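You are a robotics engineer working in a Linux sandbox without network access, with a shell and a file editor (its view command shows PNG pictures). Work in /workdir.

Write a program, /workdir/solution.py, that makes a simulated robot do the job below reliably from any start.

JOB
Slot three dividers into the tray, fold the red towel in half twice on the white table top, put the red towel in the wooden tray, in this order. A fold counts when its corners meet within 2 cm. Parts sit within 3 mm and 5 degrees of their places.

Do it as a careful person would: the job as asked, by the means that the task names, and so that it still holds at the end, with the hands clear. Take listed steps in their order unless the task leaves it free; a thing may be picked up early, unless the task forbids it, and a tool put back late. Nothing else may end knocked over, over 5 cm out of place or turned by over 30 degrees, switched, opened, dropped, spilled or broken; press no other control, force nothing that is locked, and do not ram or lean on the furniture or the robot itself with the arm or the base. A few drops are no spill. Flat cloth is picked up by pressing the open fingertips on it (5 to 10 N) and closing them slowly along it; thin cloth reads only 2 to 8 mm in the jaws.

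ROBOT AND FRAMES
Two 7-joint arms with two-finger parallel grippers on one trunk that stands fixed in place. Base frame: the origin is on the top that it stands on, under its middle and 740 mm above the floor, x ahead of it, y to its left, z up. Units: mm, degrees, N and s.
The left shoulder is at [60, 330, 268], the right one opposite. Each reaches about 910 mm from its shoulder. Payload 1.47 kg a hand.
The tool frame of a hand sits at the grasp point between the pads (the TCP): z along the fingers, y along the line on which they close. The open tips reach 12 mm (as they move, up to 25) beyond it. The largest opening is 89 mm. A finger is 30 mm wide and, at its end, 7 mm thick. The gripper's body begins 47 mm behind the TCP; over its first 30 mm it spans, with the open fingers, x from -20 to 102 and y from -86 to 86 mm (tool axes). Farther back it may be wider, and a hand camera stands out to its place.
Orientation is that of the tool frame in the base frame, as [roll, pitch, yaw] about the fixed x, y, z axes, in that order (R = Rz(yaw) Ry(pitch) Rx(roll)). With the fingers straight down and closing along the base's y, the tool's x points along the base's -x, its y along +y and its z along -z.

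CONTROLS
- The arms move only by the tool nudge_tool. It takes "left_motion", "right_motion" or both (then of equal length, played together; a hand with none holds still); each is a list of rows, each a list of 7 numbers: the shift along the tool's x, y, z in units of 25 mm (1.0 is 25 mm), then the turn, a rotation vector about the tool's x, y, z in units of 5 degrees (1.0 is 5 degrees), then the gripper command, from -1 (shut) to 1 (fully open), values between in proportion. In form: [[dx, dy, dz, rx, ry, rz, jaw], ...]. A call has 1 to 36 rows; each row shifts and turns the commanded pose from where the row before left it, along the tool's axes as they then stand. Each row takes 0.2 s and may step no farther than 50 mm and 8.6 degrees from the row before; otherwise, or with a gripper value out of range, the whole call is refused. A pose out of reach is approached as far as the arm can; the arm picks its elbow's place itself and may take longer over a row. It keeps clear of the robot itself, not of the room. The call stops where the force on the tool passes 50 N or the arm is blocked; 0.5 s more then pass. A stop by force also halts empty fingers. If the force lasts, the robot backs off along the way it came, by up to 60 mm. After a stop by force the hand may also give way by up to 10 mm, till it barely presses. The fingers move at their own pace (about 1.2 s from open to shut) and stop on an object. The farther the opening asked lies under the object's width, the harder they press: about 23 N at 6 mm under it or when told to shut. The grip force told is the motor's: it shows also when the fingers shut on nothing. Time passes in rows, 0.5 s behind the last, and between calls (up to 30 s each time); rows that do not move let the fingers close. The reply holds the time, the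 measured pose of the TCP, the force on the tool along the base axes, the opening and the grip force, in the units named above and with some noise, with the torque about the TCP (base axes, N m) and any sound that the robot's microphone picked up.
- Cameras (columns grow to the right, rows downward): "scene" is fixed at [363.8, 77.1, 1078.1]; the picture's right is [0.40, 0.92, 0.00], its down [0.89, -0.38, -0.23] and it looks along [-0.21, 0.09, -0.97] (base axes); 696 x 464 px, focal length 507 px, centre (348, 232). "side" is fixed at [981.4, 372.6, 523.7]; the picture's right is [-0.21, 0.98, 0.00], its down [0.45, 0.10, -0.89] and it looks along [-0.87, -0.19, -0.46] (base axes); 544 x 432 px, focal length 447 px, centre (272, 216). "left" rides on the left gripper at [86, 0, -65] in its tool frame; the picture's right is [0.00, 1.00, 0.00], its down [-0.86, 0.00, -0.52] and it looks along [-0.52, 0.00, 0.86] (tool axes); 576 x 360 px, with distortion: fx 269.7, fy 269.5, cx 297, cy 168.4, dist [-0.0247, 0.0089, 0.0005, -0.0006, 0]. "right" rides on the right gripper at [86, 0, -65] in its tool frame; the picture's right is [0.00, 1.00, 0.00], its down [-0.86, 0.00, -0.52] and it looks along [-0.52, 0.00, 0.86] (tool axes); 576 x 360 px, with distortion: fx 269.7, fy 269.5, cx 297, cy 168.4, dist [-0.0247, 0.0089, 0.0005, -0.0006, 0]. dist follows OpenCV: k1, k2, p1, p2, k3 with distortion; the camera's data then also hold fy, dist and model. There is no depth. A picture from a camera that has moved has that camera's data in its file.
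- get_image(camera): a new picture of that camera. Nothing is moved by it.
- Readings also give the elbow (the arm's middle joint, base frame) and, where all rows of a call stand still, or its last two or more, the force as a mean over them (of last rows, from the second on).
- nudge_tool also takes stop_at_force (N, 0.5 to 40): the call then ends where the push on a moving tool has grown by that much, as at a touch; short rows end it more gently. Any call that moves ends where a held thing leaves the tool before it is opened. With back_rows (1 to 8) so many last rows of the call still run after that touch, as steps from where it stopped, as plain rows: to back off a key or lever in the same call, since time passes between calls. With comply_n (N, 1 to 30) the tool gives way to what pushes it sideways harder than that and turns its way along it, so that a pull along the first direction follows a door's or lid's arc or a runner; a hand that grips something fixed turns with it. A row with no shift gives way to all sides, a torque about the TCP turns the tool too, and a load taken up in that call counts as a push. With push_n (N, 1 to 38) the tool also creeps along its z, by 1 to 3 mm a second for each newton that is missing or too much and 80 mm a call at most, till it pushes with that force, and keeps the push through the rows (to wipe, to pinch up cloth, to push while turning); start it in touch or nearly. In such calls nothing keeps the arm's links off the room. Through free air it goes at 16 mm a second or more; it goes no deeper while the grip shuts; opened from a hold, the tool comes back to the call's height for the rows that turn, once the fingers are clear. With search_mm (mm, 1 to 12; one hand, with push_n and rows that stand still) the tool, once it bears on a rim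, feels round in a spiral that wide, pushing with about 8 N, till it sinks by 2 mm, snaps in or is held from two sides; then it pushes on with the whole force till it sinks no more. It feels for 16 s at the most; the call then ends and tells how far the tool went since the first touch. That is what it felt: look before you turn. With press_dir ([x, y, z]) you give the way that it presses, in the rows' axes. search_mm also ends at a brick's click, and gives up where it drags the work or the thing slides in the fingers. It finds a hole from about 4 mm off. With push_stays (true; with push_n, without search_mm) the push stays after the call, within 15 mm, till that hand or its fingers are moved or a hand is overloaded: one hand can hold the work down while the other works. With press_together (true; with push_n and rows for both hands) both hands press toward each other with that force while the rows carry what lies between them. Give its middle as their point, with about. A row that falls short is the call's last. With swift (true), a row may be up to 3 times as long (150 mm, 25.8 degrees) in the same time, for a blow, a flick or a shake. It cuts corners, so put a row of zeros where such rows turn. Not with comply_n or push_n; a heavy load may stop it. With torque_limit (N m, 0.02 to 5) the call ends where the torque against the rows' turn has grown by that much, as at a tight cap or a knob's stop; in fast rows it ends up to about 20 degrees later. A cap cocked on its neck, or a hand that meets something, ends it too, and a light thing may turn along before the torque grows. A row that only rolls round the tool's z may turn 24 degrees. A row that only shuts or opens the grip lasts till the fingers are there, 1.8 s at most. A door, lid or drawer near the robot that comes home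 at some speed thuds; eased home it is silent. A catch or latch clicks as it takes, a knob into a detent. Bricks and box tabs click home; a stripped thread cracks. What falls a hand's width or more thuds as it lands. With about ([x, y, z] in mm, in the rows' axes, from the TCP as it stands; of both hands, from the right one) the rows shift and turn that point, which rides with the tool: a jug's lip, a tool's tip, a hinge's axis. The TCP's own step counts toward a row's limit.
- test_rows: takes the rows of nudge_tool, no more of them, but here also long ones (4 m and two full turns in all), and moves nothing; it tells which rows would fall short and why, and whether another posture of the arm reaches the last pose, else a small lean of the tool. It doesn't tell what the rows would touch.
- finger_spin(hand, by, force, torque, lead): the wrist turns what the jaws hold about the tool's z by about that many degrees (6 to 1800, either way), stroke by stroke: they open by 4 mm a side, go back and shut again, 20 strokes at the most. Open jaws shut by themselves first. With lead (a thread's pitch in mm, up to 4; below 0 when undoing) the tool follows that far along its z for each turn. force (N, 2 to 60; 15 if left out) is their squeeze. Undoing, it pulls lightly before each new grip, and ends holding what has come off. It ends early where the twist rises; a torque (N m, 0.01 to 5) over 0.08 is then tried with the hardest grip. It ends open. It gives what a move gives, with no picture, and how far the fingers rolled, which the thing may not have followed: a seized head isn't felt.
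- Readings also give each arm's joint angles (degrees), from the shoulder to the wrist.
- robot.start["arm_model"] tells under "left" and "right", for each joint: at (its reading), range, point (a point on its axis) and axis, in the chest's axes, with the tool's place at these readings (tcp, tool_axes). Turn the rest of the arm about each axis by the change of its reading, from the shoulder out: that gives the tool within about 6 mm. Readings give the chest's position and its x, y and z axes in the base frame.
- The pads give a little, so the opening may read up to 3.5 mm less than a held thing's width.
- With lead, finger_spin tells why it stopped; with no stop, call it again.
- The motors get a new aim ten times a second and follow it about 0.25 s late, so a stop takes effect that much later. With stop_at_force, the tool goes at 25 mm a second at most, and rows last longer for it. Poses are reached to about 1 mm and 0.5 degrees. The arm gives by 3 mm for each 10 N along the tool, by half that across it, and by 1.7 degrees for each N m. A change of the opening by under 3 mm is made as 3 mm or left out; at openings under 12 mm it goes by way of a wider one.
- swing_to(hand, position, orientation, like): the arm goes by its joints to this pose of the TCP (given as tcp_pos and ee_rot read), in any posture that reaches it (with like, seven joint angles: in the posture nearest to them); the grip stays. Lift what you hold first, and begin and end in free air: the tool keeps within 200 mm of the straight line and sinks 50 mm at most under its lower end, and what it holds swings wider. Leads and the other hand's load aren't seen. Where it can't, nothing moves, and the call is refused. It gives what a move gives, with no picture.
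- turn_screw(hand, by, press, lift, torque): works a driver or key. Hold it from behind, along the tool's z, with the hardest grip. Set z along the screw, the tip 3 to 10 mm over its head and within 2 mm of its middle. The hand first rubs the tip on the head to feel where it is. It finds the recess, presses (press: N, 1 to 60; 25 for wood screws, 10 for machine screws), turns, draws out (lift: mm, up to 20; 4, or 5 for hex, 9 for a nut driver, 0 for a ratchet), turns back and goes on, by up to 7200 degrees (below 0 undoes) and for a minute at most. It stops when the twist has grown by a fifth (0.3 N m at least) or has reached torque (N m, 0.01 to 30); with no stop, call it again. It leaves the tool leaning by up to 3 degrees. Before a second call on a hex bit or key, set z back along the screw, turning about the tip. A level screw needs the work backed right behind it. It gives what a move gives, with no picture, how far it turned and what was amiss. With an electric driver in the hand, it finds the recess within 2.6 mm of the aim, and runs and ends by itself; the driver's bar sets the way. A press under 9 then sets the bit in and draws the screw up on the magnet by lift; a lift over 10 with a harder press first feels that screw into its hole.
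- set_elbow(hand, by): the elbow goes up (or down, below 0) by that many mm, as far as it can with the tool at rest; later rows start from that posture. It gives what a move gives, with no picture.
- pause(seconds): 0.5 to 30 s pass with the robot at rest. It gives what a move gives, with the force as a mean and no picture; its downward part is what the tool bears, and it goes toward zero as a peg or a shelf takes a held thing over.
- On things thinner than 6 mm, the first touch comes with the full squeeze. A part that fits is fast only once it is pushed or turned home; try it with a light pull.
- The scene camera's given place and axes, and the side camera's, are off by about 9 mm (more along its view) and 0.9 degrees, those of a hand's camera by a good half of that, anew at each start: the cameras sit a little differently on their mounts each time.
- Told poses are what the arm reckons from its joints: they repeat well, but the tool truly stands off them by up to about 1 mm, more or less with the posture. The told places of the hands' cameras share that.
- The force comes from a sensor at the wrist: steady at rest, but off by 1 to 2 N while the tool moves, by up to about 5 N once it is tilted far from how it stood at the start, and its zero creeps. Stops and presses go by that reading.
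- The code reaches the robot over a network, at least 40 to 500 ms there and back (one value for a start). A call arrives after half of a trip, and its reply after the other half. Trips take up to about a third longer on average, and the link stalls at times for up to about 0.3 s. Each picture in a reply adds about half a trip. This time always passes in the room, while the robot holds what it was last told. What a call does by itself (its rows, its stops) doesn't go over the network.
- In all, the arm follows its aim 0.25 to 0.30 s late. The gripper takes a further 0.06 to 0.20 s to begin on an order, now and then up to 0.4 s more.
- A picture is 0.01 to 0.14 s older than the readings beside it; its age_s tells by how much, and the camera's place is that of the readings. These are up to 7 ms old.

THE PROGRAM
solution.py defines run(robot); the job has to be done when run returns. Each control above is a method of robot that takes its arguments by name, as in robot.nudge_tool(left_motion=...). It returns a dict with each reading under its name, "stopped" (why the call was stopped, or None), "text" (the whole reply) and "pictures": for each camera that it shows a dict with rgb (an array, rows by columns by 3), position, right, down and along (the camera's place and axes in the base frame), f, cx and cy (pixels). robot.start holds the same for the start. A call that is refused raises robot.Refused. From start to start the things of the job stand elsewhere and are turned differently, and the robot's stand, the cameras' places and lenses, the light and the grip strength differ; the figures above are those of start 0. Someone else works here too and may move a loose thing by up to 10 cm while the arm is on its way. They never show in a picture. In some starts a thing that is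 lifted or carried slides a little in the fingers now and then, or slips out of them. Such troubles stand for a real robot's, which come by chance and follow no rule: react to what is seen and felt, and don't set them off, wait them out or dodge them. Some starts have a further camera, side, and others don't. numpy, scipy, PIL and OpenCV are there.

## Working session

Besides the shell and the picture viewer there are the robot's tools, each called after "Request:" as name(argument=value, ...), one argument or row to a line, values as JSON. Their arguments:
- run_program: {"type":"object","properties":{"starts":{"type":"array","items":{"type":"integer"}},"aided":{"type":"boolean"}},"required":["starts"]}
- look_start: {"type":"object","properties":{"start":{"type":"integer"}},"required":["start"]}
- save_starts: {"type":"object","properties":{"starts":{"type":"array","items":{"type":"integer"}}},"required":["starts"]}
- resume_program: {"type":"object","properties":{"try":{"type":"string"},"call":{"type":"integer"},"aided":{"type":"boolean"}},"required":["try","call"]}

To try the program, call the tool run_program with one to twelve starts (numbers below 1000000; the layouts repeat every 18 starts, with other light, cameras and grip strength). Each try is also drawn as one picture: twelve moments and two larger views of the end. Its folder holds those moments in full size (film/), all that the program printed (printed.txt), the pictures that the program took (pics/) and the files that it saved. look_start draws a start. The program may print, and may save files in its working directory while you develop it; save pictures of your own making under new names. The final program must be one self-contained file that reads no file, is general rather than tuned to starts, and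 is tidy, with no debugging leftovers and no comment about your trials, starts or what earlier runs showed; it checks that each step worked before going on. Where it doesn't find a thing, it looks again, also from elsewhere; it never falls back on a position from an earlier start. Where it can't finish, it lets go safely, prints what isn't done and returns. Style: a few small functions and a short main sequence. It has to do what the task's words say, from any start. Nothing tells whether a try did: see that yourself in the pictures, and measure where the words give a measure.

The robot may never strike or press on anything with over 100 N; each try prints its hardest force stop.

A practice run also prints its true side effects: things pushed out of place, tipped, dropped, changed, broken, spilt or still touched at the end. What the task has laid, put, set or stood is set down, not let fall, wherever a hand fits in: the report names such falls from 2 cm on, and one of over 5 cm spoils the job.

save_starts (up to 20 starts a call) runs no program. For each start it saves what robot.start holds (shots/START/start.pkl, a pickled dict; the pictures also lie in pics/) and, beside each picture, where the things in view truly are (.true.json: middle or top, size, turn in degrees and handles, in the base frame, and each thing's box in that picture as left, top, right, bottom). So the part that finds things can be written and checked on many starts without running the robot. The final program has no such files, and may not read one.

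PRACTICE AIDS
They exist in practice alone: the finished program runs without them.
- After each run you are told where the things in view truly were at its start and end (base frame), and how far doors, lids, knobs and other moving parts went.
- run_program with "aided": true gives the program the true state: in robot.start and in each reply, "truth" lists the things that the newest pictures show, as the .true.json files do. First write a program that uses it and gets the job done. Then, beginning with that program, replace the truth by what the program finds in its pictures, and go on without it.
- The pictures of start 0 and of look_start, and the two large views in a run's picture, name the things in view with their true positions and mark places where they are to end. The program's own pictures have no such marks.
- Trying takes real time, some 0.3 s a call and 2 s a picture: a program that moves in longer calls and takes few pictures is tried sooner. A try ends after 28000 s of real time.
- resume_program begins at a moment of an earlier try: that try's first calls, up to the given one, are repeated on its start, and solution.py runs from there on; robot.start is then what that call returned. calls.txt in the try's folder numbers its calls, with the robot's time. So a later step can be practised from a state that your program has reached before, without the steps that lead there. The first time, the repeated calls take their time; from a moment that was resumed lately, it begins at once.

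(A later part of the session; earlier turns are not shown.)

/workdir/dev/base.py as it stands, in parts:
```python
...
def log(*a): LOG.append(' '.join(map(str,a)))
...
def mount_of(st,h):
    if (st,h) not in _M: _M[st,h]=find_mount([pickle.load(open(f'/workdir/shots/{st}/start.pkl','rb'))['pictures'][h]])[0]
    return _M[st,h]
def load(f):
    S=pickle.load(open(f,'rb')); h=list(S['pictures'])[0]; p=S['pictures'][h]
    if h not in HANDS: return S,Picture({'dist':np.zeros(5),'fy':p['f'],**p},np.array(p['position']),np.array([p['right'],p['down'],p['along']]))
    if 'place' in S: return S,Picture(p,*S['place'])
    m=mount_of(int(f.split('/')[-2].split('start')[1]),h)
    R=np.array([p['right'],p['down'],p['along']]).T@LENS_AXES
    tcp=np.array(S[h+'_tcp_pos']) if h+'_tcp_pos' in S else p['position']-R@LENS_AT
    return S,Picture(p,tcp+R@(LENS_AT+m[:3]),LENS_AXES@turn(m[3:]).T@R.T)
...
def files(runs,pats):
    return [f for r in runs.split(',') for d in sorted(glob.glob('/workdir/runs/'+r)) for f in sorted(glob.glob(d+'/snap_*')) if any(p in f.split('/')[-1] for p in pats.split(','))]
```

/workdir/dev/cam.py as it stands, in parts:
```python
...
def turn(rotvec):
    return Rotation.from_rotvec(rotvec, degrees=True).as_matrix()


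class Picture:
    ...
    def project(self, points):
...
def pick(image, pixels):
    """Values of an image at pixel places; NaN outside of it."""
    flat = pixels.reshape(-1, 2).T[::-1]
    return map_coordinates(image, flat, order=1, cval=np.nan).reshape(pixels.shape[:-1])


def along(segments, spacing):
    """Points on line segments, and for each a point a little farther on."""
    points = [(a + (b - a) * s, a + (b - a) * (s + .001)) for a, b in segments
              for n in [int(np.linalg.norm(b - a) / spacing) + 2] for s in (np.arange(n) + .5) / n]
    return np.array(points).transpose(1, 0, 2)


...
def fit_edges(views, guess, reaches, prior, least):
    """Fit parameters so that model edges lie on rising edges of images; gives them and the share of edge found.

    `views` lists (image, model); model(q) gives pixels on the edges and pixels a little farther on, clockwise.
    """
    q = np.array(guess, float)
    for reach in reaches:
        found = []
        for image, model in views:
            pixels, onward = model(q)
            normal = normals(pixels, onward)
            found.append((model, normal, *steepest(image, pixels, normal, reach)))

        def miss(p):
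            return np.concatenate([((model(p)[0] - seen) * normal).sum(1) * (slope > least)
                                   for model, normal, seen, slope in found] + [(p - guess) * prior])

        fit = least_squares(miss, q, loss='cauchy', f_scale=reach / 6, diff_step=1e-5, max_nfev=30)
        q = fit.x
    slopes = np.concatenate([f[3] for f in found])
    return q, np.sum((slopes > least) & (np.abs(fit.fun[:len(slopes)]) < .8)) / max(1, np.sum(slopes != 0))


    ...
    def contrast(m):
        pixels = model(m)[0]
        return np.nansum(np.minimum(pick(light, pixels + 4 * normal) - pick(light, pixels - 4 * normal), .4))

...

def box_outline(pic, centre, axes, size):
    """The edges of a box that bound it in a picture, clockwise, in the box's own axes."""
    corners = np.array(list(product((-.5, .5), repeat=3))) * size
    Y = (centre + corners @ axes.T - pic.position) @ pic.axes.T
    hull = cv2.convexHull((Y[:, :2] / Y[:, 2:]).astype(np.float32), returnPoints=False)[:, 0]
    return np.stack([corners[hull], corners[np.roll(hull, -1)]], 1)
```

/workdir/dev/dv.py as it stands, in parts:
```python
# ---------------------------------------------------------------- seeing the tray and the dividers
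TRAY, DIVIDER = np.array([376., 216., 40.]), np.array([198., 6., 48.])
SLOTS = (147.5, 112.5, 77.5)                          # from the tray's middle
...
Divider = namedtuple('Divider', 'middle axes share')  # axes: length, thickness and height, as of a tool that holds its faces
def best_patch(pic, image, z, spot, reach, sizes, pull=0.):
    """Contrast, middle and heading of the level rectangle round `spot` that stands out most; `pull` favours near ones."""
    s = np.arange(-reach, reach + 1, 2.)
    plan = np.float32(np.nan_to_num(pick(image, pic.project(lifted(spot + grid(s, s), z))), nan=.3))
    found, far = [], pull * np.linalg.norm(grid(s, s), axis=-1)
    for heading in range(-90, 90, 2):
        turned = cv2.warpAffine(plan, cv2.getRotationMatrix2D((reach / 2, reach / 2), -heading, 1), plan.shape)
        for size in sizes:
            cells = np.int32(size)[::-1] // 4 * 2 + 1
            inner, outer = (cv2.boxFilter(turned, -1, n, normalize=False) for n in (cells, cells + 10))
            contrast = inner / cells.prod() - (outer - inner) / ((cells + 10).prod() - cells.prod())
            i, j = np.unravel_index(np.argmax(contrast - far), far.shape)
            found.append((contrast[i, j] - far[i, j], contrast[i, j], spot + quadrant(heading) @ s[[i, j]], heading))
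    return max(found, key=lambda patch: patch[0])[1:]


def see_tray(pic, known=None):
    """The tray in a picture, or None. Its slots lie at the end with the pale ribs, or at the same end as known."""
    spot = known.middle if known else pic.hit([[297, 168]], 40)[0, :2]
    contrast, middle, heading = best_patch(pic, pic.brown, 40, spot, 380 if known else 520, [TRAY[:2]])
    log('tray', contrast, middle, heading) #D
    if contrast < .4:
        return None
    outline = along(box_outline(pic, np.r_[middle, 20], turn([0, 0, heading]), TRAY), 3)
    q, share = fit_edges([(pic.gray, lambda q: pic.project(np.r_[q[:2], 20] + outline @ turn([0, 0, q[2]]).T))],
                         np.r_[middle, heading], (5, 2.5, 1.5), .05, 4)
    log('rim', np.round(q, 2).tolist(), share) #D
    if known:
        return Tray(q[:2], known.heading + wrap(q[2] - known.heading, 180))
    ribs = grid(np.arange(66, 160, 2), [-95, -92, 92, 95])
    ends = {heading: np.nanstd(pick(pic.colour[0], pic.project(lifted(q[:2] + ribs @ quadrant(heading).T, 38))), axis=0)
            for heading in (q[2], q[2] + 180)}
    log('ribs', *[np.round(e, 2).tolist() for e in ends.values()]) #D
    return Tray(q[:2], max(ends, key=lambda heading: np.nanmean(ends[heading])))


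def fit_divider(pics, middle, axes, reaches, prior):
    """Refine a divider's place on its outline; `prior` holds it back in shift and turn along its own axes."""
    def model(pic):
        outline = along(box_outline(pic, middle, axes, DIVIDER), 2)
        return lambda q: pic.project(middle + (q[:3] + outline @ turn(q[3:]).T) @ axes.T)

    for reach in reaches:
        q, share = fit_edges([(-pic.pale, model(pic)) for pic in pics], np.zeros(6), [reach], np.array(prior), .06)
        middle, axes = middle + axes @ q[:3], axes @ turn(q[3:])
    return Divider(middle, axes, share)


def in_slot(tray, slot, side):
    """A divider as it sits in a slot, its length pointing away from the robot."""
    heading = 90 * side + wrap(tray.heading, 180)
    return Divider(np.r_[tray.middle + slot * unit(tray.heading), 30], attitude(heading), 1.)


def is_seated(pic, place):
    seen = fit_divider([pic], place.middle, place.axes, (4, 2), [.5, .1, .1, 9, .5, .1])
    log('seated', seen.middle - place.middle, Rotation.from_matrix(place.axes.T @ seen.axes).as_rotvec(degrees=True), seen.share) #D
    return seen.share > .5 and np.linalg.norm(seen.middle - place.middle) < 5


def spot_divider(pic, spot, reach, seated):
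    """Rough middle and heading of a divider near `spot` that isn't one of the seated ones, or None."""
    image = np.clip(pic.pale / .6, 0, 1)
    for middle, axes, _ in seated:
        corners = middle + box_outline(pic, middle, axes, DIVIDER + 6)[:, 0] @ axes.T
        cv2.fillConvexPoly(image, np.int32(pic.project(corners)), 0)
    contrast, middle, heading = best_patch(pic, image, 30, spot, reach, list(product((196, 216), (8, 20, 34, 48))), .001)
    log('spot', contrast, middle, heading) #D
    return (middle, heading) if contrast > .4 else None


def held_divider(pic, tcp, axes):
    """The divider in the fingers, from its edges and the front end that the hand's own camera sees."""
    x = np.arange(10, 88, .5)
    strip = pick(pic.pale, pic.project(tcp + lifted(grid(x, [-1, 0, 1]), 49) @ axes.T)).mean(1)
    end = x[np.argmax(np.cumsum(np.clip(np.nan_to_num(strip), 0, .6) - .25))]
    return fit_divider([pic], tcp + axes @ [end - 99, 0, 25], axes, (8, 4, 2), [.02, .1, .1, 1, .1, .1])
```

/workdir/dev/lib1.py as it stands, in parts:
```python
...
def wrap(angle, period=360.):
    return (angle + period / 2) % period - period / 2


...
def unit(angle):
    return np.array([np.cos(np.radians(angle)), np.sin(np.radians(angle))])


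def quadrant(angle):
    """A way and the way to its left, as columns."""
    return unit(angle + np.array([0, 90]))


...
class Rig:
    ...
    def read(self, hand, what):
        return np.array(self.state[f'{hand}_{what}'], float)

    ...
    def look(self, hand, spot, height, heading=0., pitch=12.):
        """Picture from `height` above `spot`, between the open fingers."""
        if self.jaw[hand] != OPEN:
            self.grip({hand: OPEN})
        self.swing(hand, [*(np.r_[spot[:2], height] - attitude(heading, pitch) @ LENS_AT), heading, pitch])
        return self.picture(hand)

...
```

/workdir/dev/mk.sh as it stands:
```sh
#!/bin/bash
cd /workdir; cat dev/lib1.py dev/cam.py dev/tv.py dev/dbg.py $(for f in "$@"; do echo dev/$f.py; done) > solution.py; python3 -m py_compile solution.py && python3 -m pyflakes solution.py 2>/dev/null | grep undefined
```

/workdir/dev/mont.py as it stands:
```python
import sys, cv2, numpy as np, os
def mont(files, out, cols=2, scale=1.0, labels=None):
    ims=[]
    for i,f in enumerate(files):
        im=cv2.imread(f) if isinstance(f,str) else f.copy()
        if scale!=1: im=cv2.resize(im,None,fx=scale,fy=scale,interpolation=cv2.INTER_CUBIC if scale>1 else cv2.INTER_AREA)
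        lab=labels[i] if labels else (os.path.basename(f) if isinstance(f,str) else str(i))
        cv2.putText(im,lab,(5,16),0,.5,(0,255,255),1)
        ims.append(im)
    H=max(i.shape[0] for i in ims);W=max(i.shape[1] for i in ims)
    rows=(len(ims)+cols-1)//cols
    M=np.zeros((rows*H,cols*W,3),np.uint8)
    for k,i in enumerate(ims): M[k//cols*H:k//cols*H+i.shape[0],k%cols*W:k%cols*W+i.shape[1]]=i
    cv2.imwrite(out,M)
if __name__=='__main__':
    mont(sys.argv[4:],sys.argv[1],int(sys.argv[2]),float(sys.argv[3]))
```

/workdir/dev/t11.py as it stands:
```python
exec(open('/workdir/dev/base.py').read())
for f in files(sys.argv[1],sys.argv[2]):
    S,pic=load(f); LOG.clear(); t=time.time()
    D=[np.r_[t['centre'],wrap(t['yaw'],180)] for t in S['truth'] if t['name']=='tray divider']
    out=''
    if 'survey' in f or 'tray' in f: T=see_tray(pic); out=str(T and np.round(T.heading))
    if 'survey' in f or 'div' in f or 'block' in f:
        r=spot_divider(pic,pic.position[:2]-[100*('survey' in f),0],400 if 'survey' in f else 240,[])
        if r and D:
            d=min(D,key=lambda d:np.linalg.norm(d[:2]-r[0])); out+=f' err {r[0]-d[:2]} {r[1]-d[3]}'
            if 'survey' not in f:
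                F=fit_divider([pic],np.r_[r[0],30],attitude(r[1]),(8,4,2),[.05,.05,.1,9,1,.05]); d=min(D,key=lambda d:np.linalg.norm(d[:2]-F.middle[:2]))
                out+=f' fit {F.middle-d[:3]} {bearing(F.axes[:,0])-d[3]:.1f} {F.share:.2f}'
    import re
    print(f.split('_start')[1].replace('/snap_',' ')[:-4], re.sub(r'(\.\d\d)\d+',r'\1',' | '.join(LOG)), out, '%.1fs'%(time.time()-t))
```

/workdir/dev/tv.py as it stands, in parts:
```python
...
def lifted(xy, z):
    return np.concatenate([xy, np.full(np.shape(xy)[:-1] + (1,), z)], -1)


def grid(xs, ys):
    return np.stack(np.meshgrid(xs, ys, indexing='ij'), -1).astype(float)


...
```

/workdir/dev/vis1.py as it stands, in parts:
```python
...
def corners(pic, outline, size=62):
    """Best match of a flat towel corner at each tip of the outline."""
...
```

View /workdir/view/a.png

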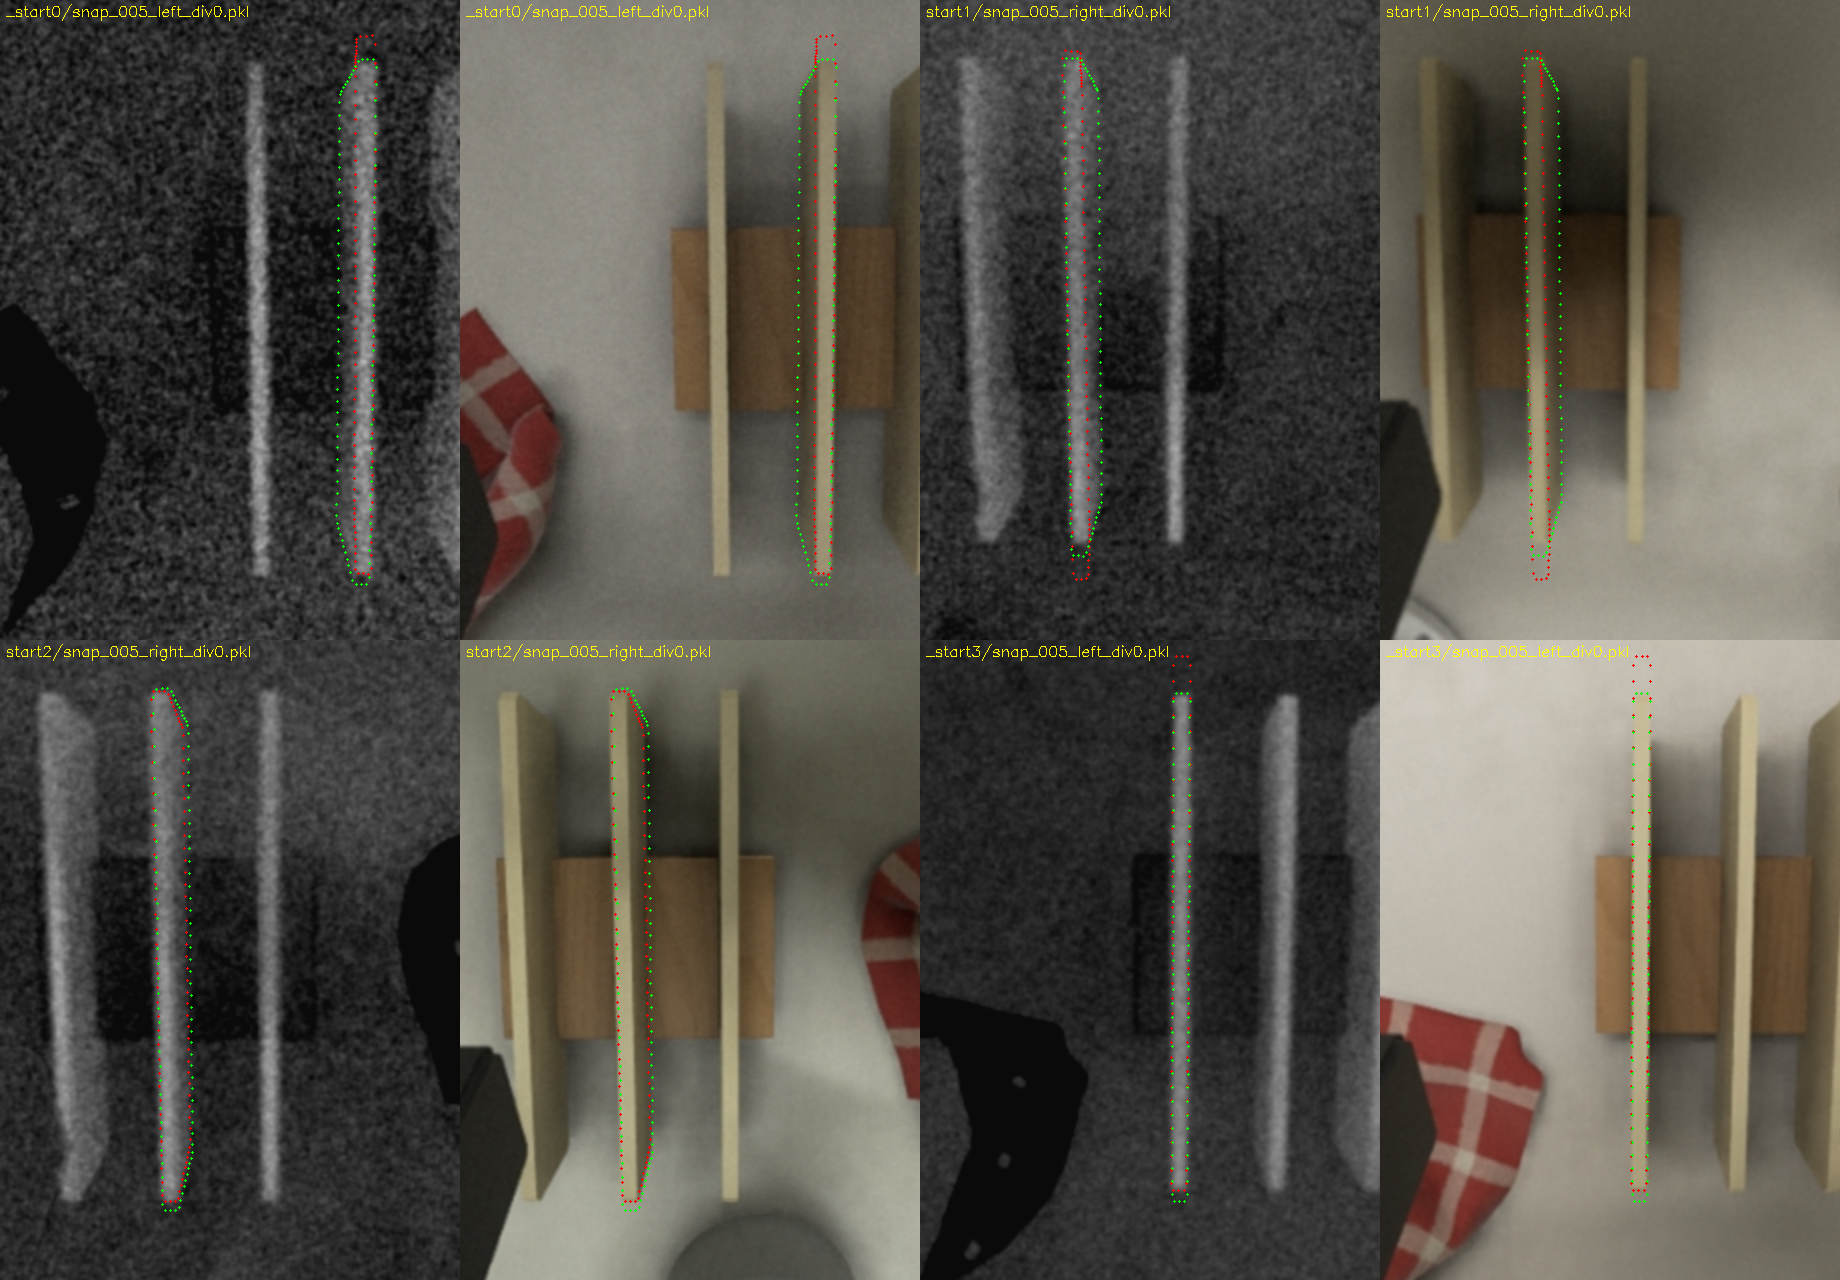

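```bash
cd /workdir; cat > dev/t13.py <<'E'
exec(open('/workdir/dev/base.py').read())
np.set_printoptions(precision=1)
for run in sorted(glob.glob('runs/007_*')):
  out=[]
  for f in files(run[5:],'div'):
    S,pic=load(f)
    D=[np.r_[t['centre'],wrap(t['yaw'],180)] for t in S['truth'] if t['name']=='tray divider']
    d=min(D,key=lambda d:abs((d[:2]-pic.position[:2])@unit(d[3]+90)))
    s=np.arange(-115,115,.25); P=pick(pic.pale,pic.project(lifted(d[:2]+grid(s,np.arange(-6,6.1,.5))@quadrant(d[3]).T,54)))
    lat=P[(abs(s)<90)].mean(0); lat=np.maximum(lat-lat.max()/2,0); y=(lat*np.arange(-6,6.1,.5)).sum()/lat.sum(); j=int(round((y+6)*2))
    g=np.gradient(gaussian_filter1d(P[:,max(0,j-4):j+5].mean(1),5)); a=s[np.argmax(g*(s<-80))]; b=s[np.argmin(g*(s>80))]
    out.append(f'rear {a+99:.1f} front {b-99:.1f} y {y:.1f}')
  h=list(S['pictures'])[0]
  print(run,h,mount_of(int(run.split('start')[1]),h),round(pic.data['f'],1),round(pic.position[2]),' | '.join(out))
E
python3 dev/t13.py
```

```text
runs/007_start0 left [-0.2  0.4  8.3  0.1 -0.4  0.2] 269.7 253 rear 4.2 front -0.2 y -0.4 | rear 2.8 front -0.5 y -0.3 | rear 4.8 front 0.0 y -0.7
runs/007_start1 right [ 0.7 -1.2 -2.3  0.1 -0.2  0.1] 269.7 260 rear 6.2 front 0.5 y 0.5 | rear 5.0 front 1.0 y 0.7 | rear 4.8 front -0.5 y 0.4
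runs/007_start13 left [ 3.7 -2.5  1.  -0.   0.2 -0.4] 269.7 259 rear 3.8 front -1.5 y 0.2 | rear 4.0 front 0.5 y -0.0 | rear 4.0 front -1.2 y 0.5Traceback (most recent call last):
  File "/workdir/dev/t13.py", line 10, in <module>
    lat=P[(abs(s)<90)].mean(0); lat=np.maximum(lat-lat.max()/2,0); y=(lat*np.arange(-6,6.1,.5)).sum()/lat.sum(); j=int(round((y+6)*2))
                                                                                                                       ~~~~~^^^^^^^^^
ValueError: cannot convert float NaN to integer
```

```bash
cd /workdir; cat > dev/t13.py <<'E'
exec(open('/workdir/dev/base.py').read())
np.set_printoptions(precision=1)
ims=[]
for run in sorted(glob.glob('runs/007_*')):
  for f in files(run[5:],'div0'):
    S,pic=load(f); out=[]
    for d in sorted([np.r_[t['centre'],wrap(t['yaw'],180)] for t in S['truth'] if t['name']=='tray divider'],key=lambda d:abs((d[:2]-pic.position[:2])@unit(d[3]+90))):
        off=(d[:2]-pic.position[:2])@unit(d[3]+90); y=np.arange(-1,7,.1)*np.sign(off)
        P=pick(pic.pale,pic.project(lifted(d[:2]+grid(np.arange(-60,90,1.),y)@quadrant(d[3]).T,54))).mean(0)
        out.append(f'{off:.0f}: {abs(y[np.argmin(np.gradient(gaussian_filter1d(P,3)))]):.1f}')
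    print(run,out)
S,pic=load(files('007_start0','done')[0]); print([t for t in S['truth'] if t['name']=='tray divider'][0],pic.position)
ims.append(cv2.resize(pic.data['rgb'][:200,280:520,::-1],None,fx=4,fy=4,interpolation=cv2.INTER_CUBIC))
S,pic=load(files('007_start3','right_survey')[0]); ims.append(cv2.resize(pic.data['rgb'][60:220,170:330,::-1],None,fx=5,fy=5,interpolation=cv2.INTER_CUBIC))
mont(ims,'view/a.png',2,1,['',''])
E
python3 dev/t13.py
```

```text
runs/007_start0 ['1: 2.8', '-39: 3.1', '-79: 3.0']
runs/007_start1 ['-1: 3.1', '39: 2.9', '80: 2.1']
runs/007_start13 ['-3: 2.4', '-43: 2.4', '-84: 1.8']
runs/007_start14 ['2: 2.8', '42: 1.6', '82: 0.7']
runs/007_start16 ['0: 3.2', '41: 3.1', '80: 3.9']
runs/007_start17 ['-4: 2.9', '-44: 3.3', '-84: 2.1']
runs/007_start2 ['-5: 1.0', '35: 3.7', '75: 3.7']
runs/007_start3 ['-2: 3.0', '-41: 2.8', '-81: 2.5']
runs/007_start7 ['2: 2.2', '42: 1.7', '81: 2.2']
runs/007_start8 ['-2: 2.5', '-43: 1.8', '-82: 1.9']
{'name': 'tray divider', 'centre': [253.0, 593.0, 30.0], 'size': [198.0, 6.0, 48.0], 'yaw': -121.0, 'tilt': 84, 'foot_top_z': [6.0, 55.0]} [147.5 590.6 259.3]
```

View /workdir/view/a.png

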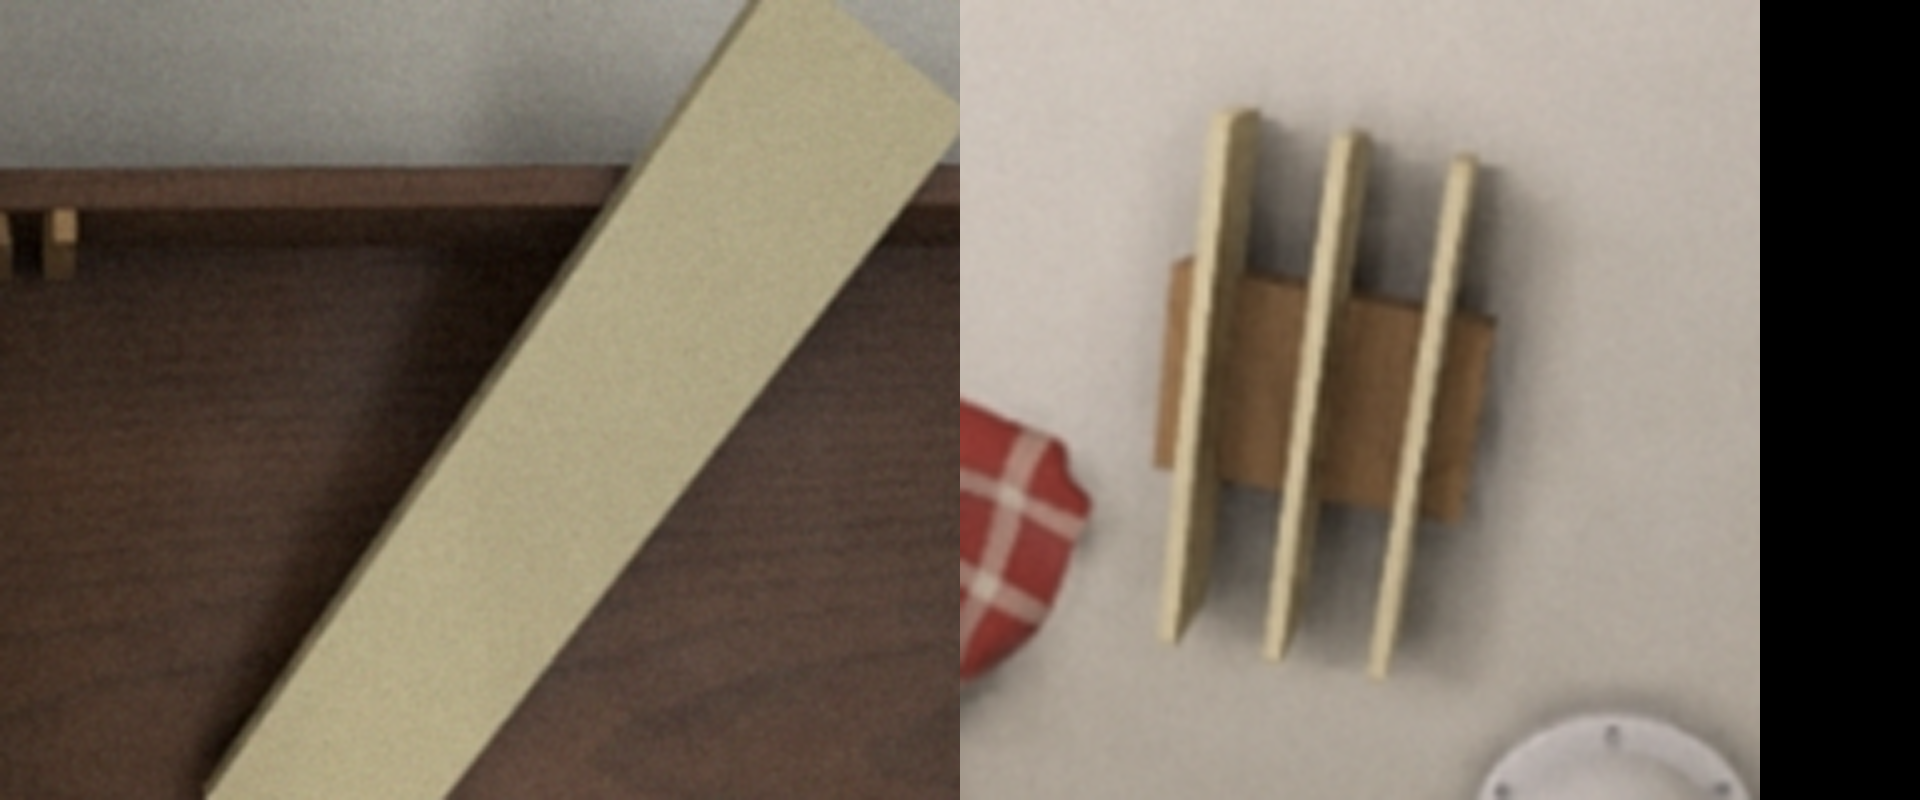

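```bash
cd /workdir; cat > dev/t13.py <<'E'
exec(open('/workdir/dev/base.py').read())
S,pic=load(files('007_start0','done')[0]); a=pic.data['rgb'][:,:,::-1]
ims=[cv2.resize(a[y:y+70,x:x+80],None,fx=7,fy=7,interpolation=cv2.INTER_CUBIC) for x,y in ((455,0),(315,165))]
mont(ims,'view/a.png',2,1,['',''])
E
python3 dev/t13.py
```

```text
(no output)
```

View /workdir/view/a.png

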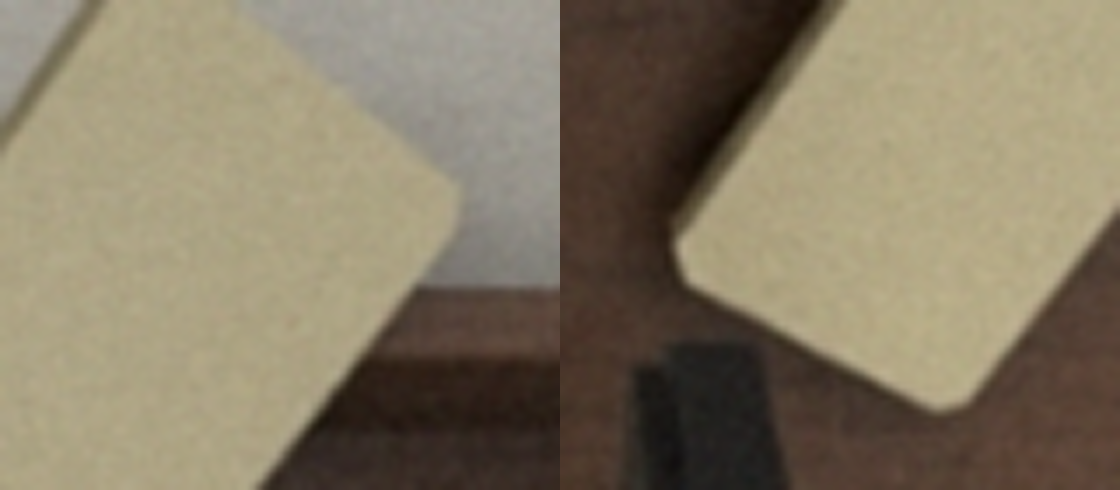

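```bash
cd /workdir; python3 - <<'E'
s=open('dev/cam.py').read()
i=s.index('def box_outline')
s=s[:i]+'''def box(*size):
    return np.array(list(product((-.5, .5), repeat=3))) * size


def outline_of(pic, corners, middle, axes):
    """The edges of a convex body that bound it in a picture, clockwise, in the body's own axes."""
    Y = (middle + corners @ axes.T - pic.position) @ pic.axes.T
    hull = cv2.convexHull((Y[:, :2] / Y[:, 2:]).astype(np.float32), returnPoints=False)[:, 0]
    return np.stack([corners[hull], corners[np.roll(hull, -1)]], 1)
'''
open('dev/cam.py','w').write(s)
s=open('dev/dv.py').read()
s=s.replace("TRAY, DIVIDER = np.array([376., 216., 40.]), np.array([198., 6., 48.])","TRAY, DIVIDER = box(376, 216, 40), np.r_[box(198, 6, 40), box(190, 6, 48)]")
s=s.replace('''"""Contrast, middle and heading of the level rectangle round `spot` that stands out most; `pull` favours near ones."""''','''"""Contrast, middle, heading and width of the level rectangle that stands out most; `pull` favours one through `spot`."""''')
s=s.replace("found, far = [], pull * np.linalg.norm(grid(s, s), axis=-1)","found = []")
s=s.replace('''            i, j = np.unravel_index(np.argmax(contrast - far), far.shape)
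            found.append((contrast[i, j] - far[i, j], contrast[i, j], spot + quadrant(heading) @ s[[i, j]], heading))''','''            i, j = np.unravel_index(np.argmax(contrast - pull * np.abs(s)), plan.shape)
            found.append((contrast[i, j] - pull * abs(s[j]), contrast[i, j], spot + quadrant(heading) @ s[[i, j]], heading, size[1]))''')
s=s.replace("contrast, middle, heading = best_patch(pic, pic.brown, 40, spot, 380 if known else 520, [TRAY[:2]])","contrast, middle, heading, _ = best_patch(pic, pic.brown, 40, spot, 380 if known else 520, [(376, 216)])")
s=s.replace("box_outline(pic, np.r_[middle, 20], turn([0, 0, heading]), TRAY)","outline_of(pic, TRAY, np.r_[middle, 20], turn([0, 0, heading]))")
i,j=s.index('def fit_divider'),s.index('def in_slot')
s=s[:i]+'''def fit_divider(pics, middle, axes, reaches, prior):
    """Refine a divider's place on its outline; `prior` holds back its shift, its turn and how much thicker it may look."""
    def model(pic):
        outline = along(outline_of(pic, DIVIDER, middle, axes), 3, 5)
        return lambda q: pic.project(middle + (q[:3] + outline * [1, 1 + q[6] / 6, 1] @ turn(q[3:6]).T) @ axes.T)

    for reach in reaches:
        q, share = fit_edges([(-pic.pale, model(pic)) for pic in pics], np.zeros(7), [reach], np.array(prior), .08)
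        middle, axes = middle + axes @ q[:3], axes @ turn(q[3:6])
    log('thick', q[6]) #D
    return Divider(middle, axes, share)


'''+s[j:]
s=s.replace("[.5, .1, .1, 9, .5, .1])","[.5, .1, .1, 9, .5, .1, .1])").replace("[.02, .1, .1, 1, .1, .1])","[.02, .1, .1, 1, .1, .1, 3])")
i,j=s.index('def spot_divider'),s.index('def held_divider')
s=s[:i]+'''def spot_divider(pic, spot, reach, seated, pull=0.):
    """Rough middle, heading and width of a divider that isn't one of the seated ones, or None."""
    image = np.clip(pic.pale / .6, 0, 1)
    for middle, axes, _ in seated:
        cv2.fillConvexPoly(image, cv2.convexHull(np.int32(pic.project(middle + box(204, 12, 52) @ axes.T))), 0)
    contrast, *patch = best_patch(pic, image, 30, spot, reach, list(product((196, 216), (7, 20, 34, 48))), pull)
    log('spot', contrast, *patch) #D
    return patch if contrast > .35 else None


'''+s[j:]
open('dev/dv.py','w').write(s)
s=open('dev/cam.py').read()
s=s.replace("def along(segments, spacing):","def along(segments, spacing, least=2):").replace("/ spacing) + 2]","/ spacing) + least]")
open('dev/cam.py','w').write(s)
s=open('dev/t11.py').read()
s=s.replace("400 if 'survey' in f else 240,[])","400 if 'survey' in f else 240,[],0 if 'survey' in f else .006)").replace("(8,4,2),[.05,.05,.1,9,1,.05]","(14,7,3,2),[.02,.05,.1,9,3,.05,.1]")
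open('dev/t11.py','w').write(s)
E
python3 dev/t11.py '007_*' div | cut -c1-150
```

```text
0 005_left_div0 spot 0.71 [ 270.6 -100.8] -2 7 | thick 2.21  err [-11.4  -0.8] 0.0 fit [-40.    1.2 -62.2] 0.2 0.49 0.4s
0 009_left_div1 spot 0.70 [ 284.4 -139.9] -2 7 | thick 0.58  err [3.4 0.1] 0.0 fit [ 2.  -0.5 -3.8] 0.2 0.63 0.3s
0 013_left_div2 spot 0.67 [ 268.6 -180.1] -2 7 | thick 0.78  err [-10.4  -1.1] 0.0 fit [-20.4  -0.1 -10.4] 0.2 0.41 0.4s
1 005_right_div0 spot 0.59 [222.8 132.5] -14 7 | thick 0.03  err [-9.2  2.5] 1.0 fit [ 2.4 -0.1 -2.6] 0.1 0.56 0.4s
1 009_right_div1 spot 0.65 [231.2 172.4] -14 7 | thick 0.49  err [-10.8   4.4] 1.0 fit [ 2.4  0.1 -0.1] 0.1 0.53 0.3s
1 013_right_div2 spot 0.57 [242.  210.8] -14 7 | thick 0.21  err [-10.    3.8] 1.0 fit [ 1.1 -0.2 -1.6] -0.3 0.52 0.4s
13 005_left_div0 spot 0.71 [301.2 -99.1] 4 7 | thick 0.15  err [-11.8  -0.1] 1.0 fit [-0.9  0.3 -3. ] 0.6 0.55 0.4s
13 009_left_div1 spot 0.75 [ 321.8 -139.2] 4 7 | thick 0.03  err [ 6.8 -0.2] 1.0 fit [ 1.5  0.1 -0.8] 0.2 0.64 0.4s
13 013_left_div2 spot 0.72 [ 306.3 -178.8] 4 7 | thick -0.12  err [-11.7   0.2] 1.0 fit [ 0.1  0.4 -1.7] 0.3 0.72 0.4s
14 005_right_div0 spot 0.60 [ 97.4 140.8] 22 7 | thick 0.03  err [-9.6 -5.2] -1.0 fit [ 0.4 -0.6 -1.6] -0.1 0.64 0.4s
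14 009_right_div1 spot 0.14 [ 23.  213.8] -16 48  0.3s
14 013_right_div2 spot 0.16 [ 25.9 161.9] 6 20  0.3s
16 005_right_div0 spot 0.60 [162.1  63.2] -28 7 | thick 0.14  err [-3.9  3.2] -1.0 fit [-0.7  1.1 -1. ] 0.1 0.51 0.4s
16 009_right_div1 spot 0.62 [191.5  91.2] -28 7 | thick -0.37  err [ 8.5 -2.8] -1.0 fit [-0.5  1.7 -0.4] 0.0 0.56 0.4s
16 013_right_div2 spot 0.61 [210.9 127. ] -26 7 | thick 0.04  err [ 8.9 -3. ] 1.0 fit [-1.1  2.2 -1.4] 0.2 0.49 0.4s
17 005_left_div0 spot 0.61 [ 311.1 -188.9] -16 7 | thick 0.74  err [-10.9   2.1] -1.0 fit [-14.3   4.2 -10.1] -0.3 0.42 0.4s
17 009_left_div1 spot 0.61 [106.1 532.3] 84 7 | thick 0.66  err [  3.1 -17.7] -1.0 fit [ -1.8 -15.2  -0.8] 0.5 0.49 0.4s
17 013_left_div2 spot 0.48 [105.7 560. ] 86 7 | thick 1.15  err [ 2.7 10. ] 1.0 fit [  2.8  16.5 -10.3] -0.0 0.27 0.4s
2 005_right_div0 spot 0.65 [163.7  86.1] 22 7 | thick -0.43  err [-3.3  0.1] 0.0 fit [-0.6  1.6 -1.9] 0.2 0.47 0.3s
2 009_right_div1 spot 0.69 [140.6 118.4] 22 7 | thick 0.55  err [-11.4  -4.6] 0.0 fit [ -8.1  -2.4 -14. ] 0.3 0.47 0.3s
2 013_right_div2 spot 0.61 [128.6 166.9] 22 7 | thick -3.07  err [-8.4  6.9] 0.0 fit [-4.7  0.5  6.5] 0.0 0.52 0.5s
3 005_left_div0 spot 0.73 [ 273.8 -181.2] -12 7 | thick 0.27  err [-1.2 -0.2] 0.0 fit [ 1.2 -0.1 -1.8] -0.1 0.85 0.4s
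3 009_left_div1 spot 0.73 [ 272.2 -222.2] -12 7 | thick 0.14  err [ 5.2 -2.2] 0.0 fit [ 1.  -0.2 -1.2] -0.1 0.85 0.3s
3 013_left_div2 spot 0.71 [ 257.  -258.9] -12 7 | thick 0.12  err [-1.   0.1] 0.0 fit [ 1.5 -0.  -1.8] -0.0 0.74 0.3s
7 005_right_div0 spot 0.52 [250.8 212.5] -36 7 | thick -0.68  err [-5.2  3.5] -1.0 fit [-0.5  0.  -1.3] -0.2 0.55 0.3s
7 009_right_div1 spot 0.49 [274.4 245.7] -34 7 | thick -0.67  err [-4.6  3.7] 1.0 fit [-0.2 -0.3 -0.7] -0.1 0.52 0.4s
7 013_right_div2 spot 0.48 [311.7 267.9] -36 7 | thick -0.55  err [ 9.7 -6.1] -1.0 fit [-0.2  0.1 -1.8] 0.0 0.49 0.4s
8 005_left_div0 spot 0.73 [311.9 -96.7] -34 7 | thick -0.05  err [ 4.9 -3.7] 1.0 fit [ 0.7 -0.  -1.7] 0.2 0.79 0.3s
8 009_left_div1 spot 0.81 [108.4 558.6] 84 7 | thick 1.13  err [ 1.4 -3.4] -1.0 fit [  1.5   2.7 -15.5] -1.1 0.77 0.4s
8 013_left_div2 spot 0.66 [101.6 551.9] 86 7 | thick -0.45  err [ -5.4 -10.1] 1.0 fit [1.1 7.1 3.5] -0.3 0.65 0.4s
```

```bash
cd /workdir; sed -i 's/list(product((196, 216), (7, 20, 34, 48)))/((214, 7), (214, 20), (200, 34), (182, 44))/' dev/dv.py; python3 dev/t11.py '007_*' div | grep -v ' [0-9.]* 5[0-9][0-9]\.' | sed 's/.*err/err/' | cut -c1-150 | paste - - ; python3 dev/t11.py '006_*' _tray,block | cut -c1-220
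```

```text
err [-3.4 -1.1] 0.0 fit [ 1.  -0.5 -0.7] -0.0 0.57 0.3s	err [-4.6  0.3] 0.0 fit [ 2.  -0.5 -3.7] 0.2 0.63 0.2s
err [-2.4 -1.4] 0.0 fit [ 1.3 -0.7 -0.8] -0.0 0.49 0.2s	err [-1.4  0.6] 1.0 fit [ 2.3 -0.1 -2.6] 0.2 0.56 0.2s
err [-1.1  2. ] 1.0 fit [ 2.4  0.2 -0.2] 0.1 0.53 0.2s	err [-2.3  1.8] 1.0 fit [ 1.1 -0.3 -1.6] -0.3 0.52 0.2s
err [-3.9  0.4] 1.0 fit [ 0.1  0.1 -1.5] 0.5 0.66 0.2s	err [-1.2 -0.8] 1.0 fit [ 1.5  0.1 -0.8] 0.2 0.64 0.2s
err [-3.7  0.8] 1.0 fit [ 0.1  0.4 -1.7] 0.3 0.72 0.2s	err [-2.2 -2.2] -1.0 fit [ 0.4 -0.6 -1.6] -0.1 0.64 0.2s
14 009_right_div1 spot 0.13 [ 24.9 219.9] -18 44  0.2s	14 013_right_div2 spot 0.14 [ 35.8 162.9] 6 20  0.2s
err [1.4 0.4] -1.0 fit [-0.7  1.1 -0.9] 0.1 0.51 0.2s	err [1.5 1. ] -1.0 fit [-0.5  1.7 -0.3] 0.0 0.57 0.2s
err [1.7 0.5] 1.0 fit [-1.1  2.2 -1.4] 0.2 0.49 0.2s	err [-1.3 -0.6] -1.0 fit [ 1.7 -0.1 -2. ] -0.5 0.57 0.2s
err [2.2 2.1] 1.0 fit [  2.7   7.8 -24.4] -0.1 0.44 0.2s	err [-3.3  0.1] 0.0 fit [-0.6  1.6 -1.9] 0.2 0.47 0.2s
err [-2.1 -0.8] 0.0 fit [-0.5  1.2 -1.2] 0.4 0.56 0.2s	err [-12.1   5.4] 0.0 fit [-4.7  0.5  6.5] 0.1 0.53 0.3s
err [-1.2 -0.2] 0.0 fit [ 1.2 -0.1 -1.8] -0.1 0.85 0.2s	err [-2.6 -0.5] 0.0 fit [ 1.  -0.2 -1.2] -0.1 0.85 0.2s
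err [-1.   0.1] 0.0 fit [ 1.5 -0.  -1.8] -0.0 0.74 0.2s	err [ 1.2 -1.2] -1.0 fit [-0.5  0.  -1.3] -0.2 0.55 0.2s
err [ 2.  -0.8] 1.0 fit [-0.2 -0.3 -0.8] -0.1 0.52 0.2s	err [ 3.2 -1.4] -1.0 fit [-0.2  0.1 -1.8] 0.0 0.48 0.2s
err [-1.7  0.8] 1.0 fit [ 0.7 -0.1 -1.7] 0.2 0.79 0.2s	err [ 1.4 -3.4] -1.0 fit [  1.5   2.7 -15.5] -1.1 0.77 0.2s
err [-5.1 -6.1] 1.0 fit [-0.6  0.4 -4.9] -0.6 0.64 0.2s	
0 004_left_tray tray 0.81 [224.5 550.3] 0 | rim [226.06, 549.69, 0.46] 0.61 | ribs [0.11, 0.17, 0.0, nan] [0.28, 0.27, 0.20, 0.37] 180.0 0.5s
0 005_left_block spot 0.71 [ 279.3 -140.3] -2 7 | thick 0.21  err [-1.7 -0.3] 0.0 fit [ 0.  -0.9 -1.6] 0.2 0.62 0.3s
1 004_right_tray tray 0.80 [ 182.7 -552.1] 0 | rim [180.37, -551.96, -0.23] 0.70 | ribs [nan, nan, 0.31, 0.41] [0.05, 0.11, 0.20, 0.07] -0.0 0.5s
1 005_right_block spot 0.63 [243.4 170.7] -14 7 | thick 0.45  err [1.4 1.7] 1.0 fit [ 0.4  1.1 -0.6] -0.0 0.53 0.2s
10 004_left_tray tray 0.80 [222.  550.5] 0 | rim [224.03, 551.45, 0.01] 0.66 | ribs [0.10, 0.14, nan, nan] [0.34, 0.20, 0.12, 0.23] 180.0 0.4s
10 005_left_block spot 0.70 [ 302.2 -112.3] -6 7 | thick 0.25  err [ 1.2 -0.3] 1.0 fit [ 0.3 -0.6 -1.1] 0.3 0.78 0.2s
13 004_left_tray tray 0.83 [218.9 549.6] 0 | rim [223.54, 550.79, 0.45] 0.60 | ribs [0.10, 0.15, 0.00, 0.01] [0.30, 0.23, 0.20, 0.40] 180.0 0.5s
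13 005_left_block spot 0.72 [ 314.8 -139.8] 4 7 | thick 0.01  err [-0.2 -0.8] 1.0 fit [-0.9 -0.6 -0.8] 0.3 0.63 0.3s
16 004_right_tray tray 0.81 [ 179.3 -602.7] 0 | rim [181.19, -601.35, -0.3] 0.77 | ribs [nan, nan, 0.33, 0.40] [0.05, 0.14, 0.20, 0.05] -0.0 0.4s
16 005_right_block spot 0.54 [184.   97.2] -26 7 | thick 0.56  err [-0.   1.2] 1.0 fit [ 0.4  0.1 -1. ] -0.1 0.45 0.2s
17 004_left_tray tray 0.81 [223.8 553.9] 0 | rim [223.69, 552.6, 0.31] 0.64 | ribs [0.10, 0.14, 0.0, nan] [0.27, 0.21, 0.15, 0.33] 180.0 0.5s
17 005_left_block spot 0.66 [ 309.8 -231. ] -16 7 | thick -0.10  err [-2.2 -2. ] -1.0 fit [-1.6 -1.2 -1.3] -0.4 0.59 0.2s
2 004_right_tray tray 0.79 [ 181.5 -549.6] 0 | rim [180.32, -550.28, 0.04] 0.66 | ribs [nan, nan, 0.33, 0.46] [0.10, 0.20, 0.10, 0.05] 0.0 0.4s
2 005_right_block spot 0.72 [152.8 124.3] 22 7 | thick -0.05  err [1.8 1.3] 0.0 fit [ 1.1  1.5 -1.5] 0.3 0.59 0.2s
3 004_left_tray tray 0.81 [226.  550.9] 0 | rim [226.33, 550.39, 0.53] 0.63 | ribs [0.09, 0.15, 0.01, 0.0] [0.25, 0.21, 0.20, 0.38] 181.0 0.4s
3 005_left_block spot 0.78 [ 268.9 -221.5] -12 7 | thick 0.05  err [ 1.9 -1.5] 0.0 fit [ 1.1 -1.  -2. ] -0.1 0.89 0.2s
4 004_right_tray tray 0.83 [ 177.3 -549.7] 0 | rim [179.52, -550.87, -0.19] 0.77 | ribs [nan, 0.0, 0.37, 0.51] [0.05, 0.14, 0.20, 0.05] -0.0 0.4s
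4 005_right_block spot 0.61 [158.4 138.8] -2 7 | thick 0.96  err [-0.6  0.8] 1.0 fit [-0.9  0.2 -2.4] 0.3 0.45 0.2s
6 004_right_tray tray 0.80 [ 184.6 -553.2] 0 | rim [183.63, -552.01, -0.55] 0.59 | ribs [nan, nan, 0.30, 0.41] [0.05, 0.12, 0.17, 0.07] -1.0 0.4s
6 005_right_block spot 0.73 [167.5 188.1] 20 7 | thick -0.51  err [0.5 3.1] -1.0 fit [ 0.9  2.9 -1.7] -0.5 0.60 0.2s
8 004_left_tray tray 0.84 [220.6 550.4] 0 | rim [224.45, 550.49, 0.51] 0.58 | ribs [0.09, 0.14, 0.01, 0.01] [0.28, 0.20, 0.20, 0.40] 181.0 0.2s
8 005_left_block spot 0.72 [ 284.2 -126.9] -34 7 | thick 0.11  err [ 0.2 -0.9] 1.0 fit [ 1.2 -0.5 -3.7] 0.4 0.83 0.1s
9 004_left_tray tray 0.82 [223.3 549. ] 0 | rim [224.75, 550.3, 0.33] 0.62 | ribs [0.09, 0.17, 0.02, 0.00] [0.31, 0.25, 0.20, 0.38] 180.0 0.2s
9 005_left_block spot 0.69 [ 307.7 -109.9] -20 7 | thick -0.06  err [-0.3  0.1] 0.0 fit [-0.4 -0.5 -2.5] -0.2 0.71 0.1s
numpy/lib/_nanfunctions_impl.py:2015: RuntimeWarning: Degrees of freedom <= 0 for slice.
  var = nanvar(a, axis=axis, dtype=dtype, out=out, ddof=ddof,
```

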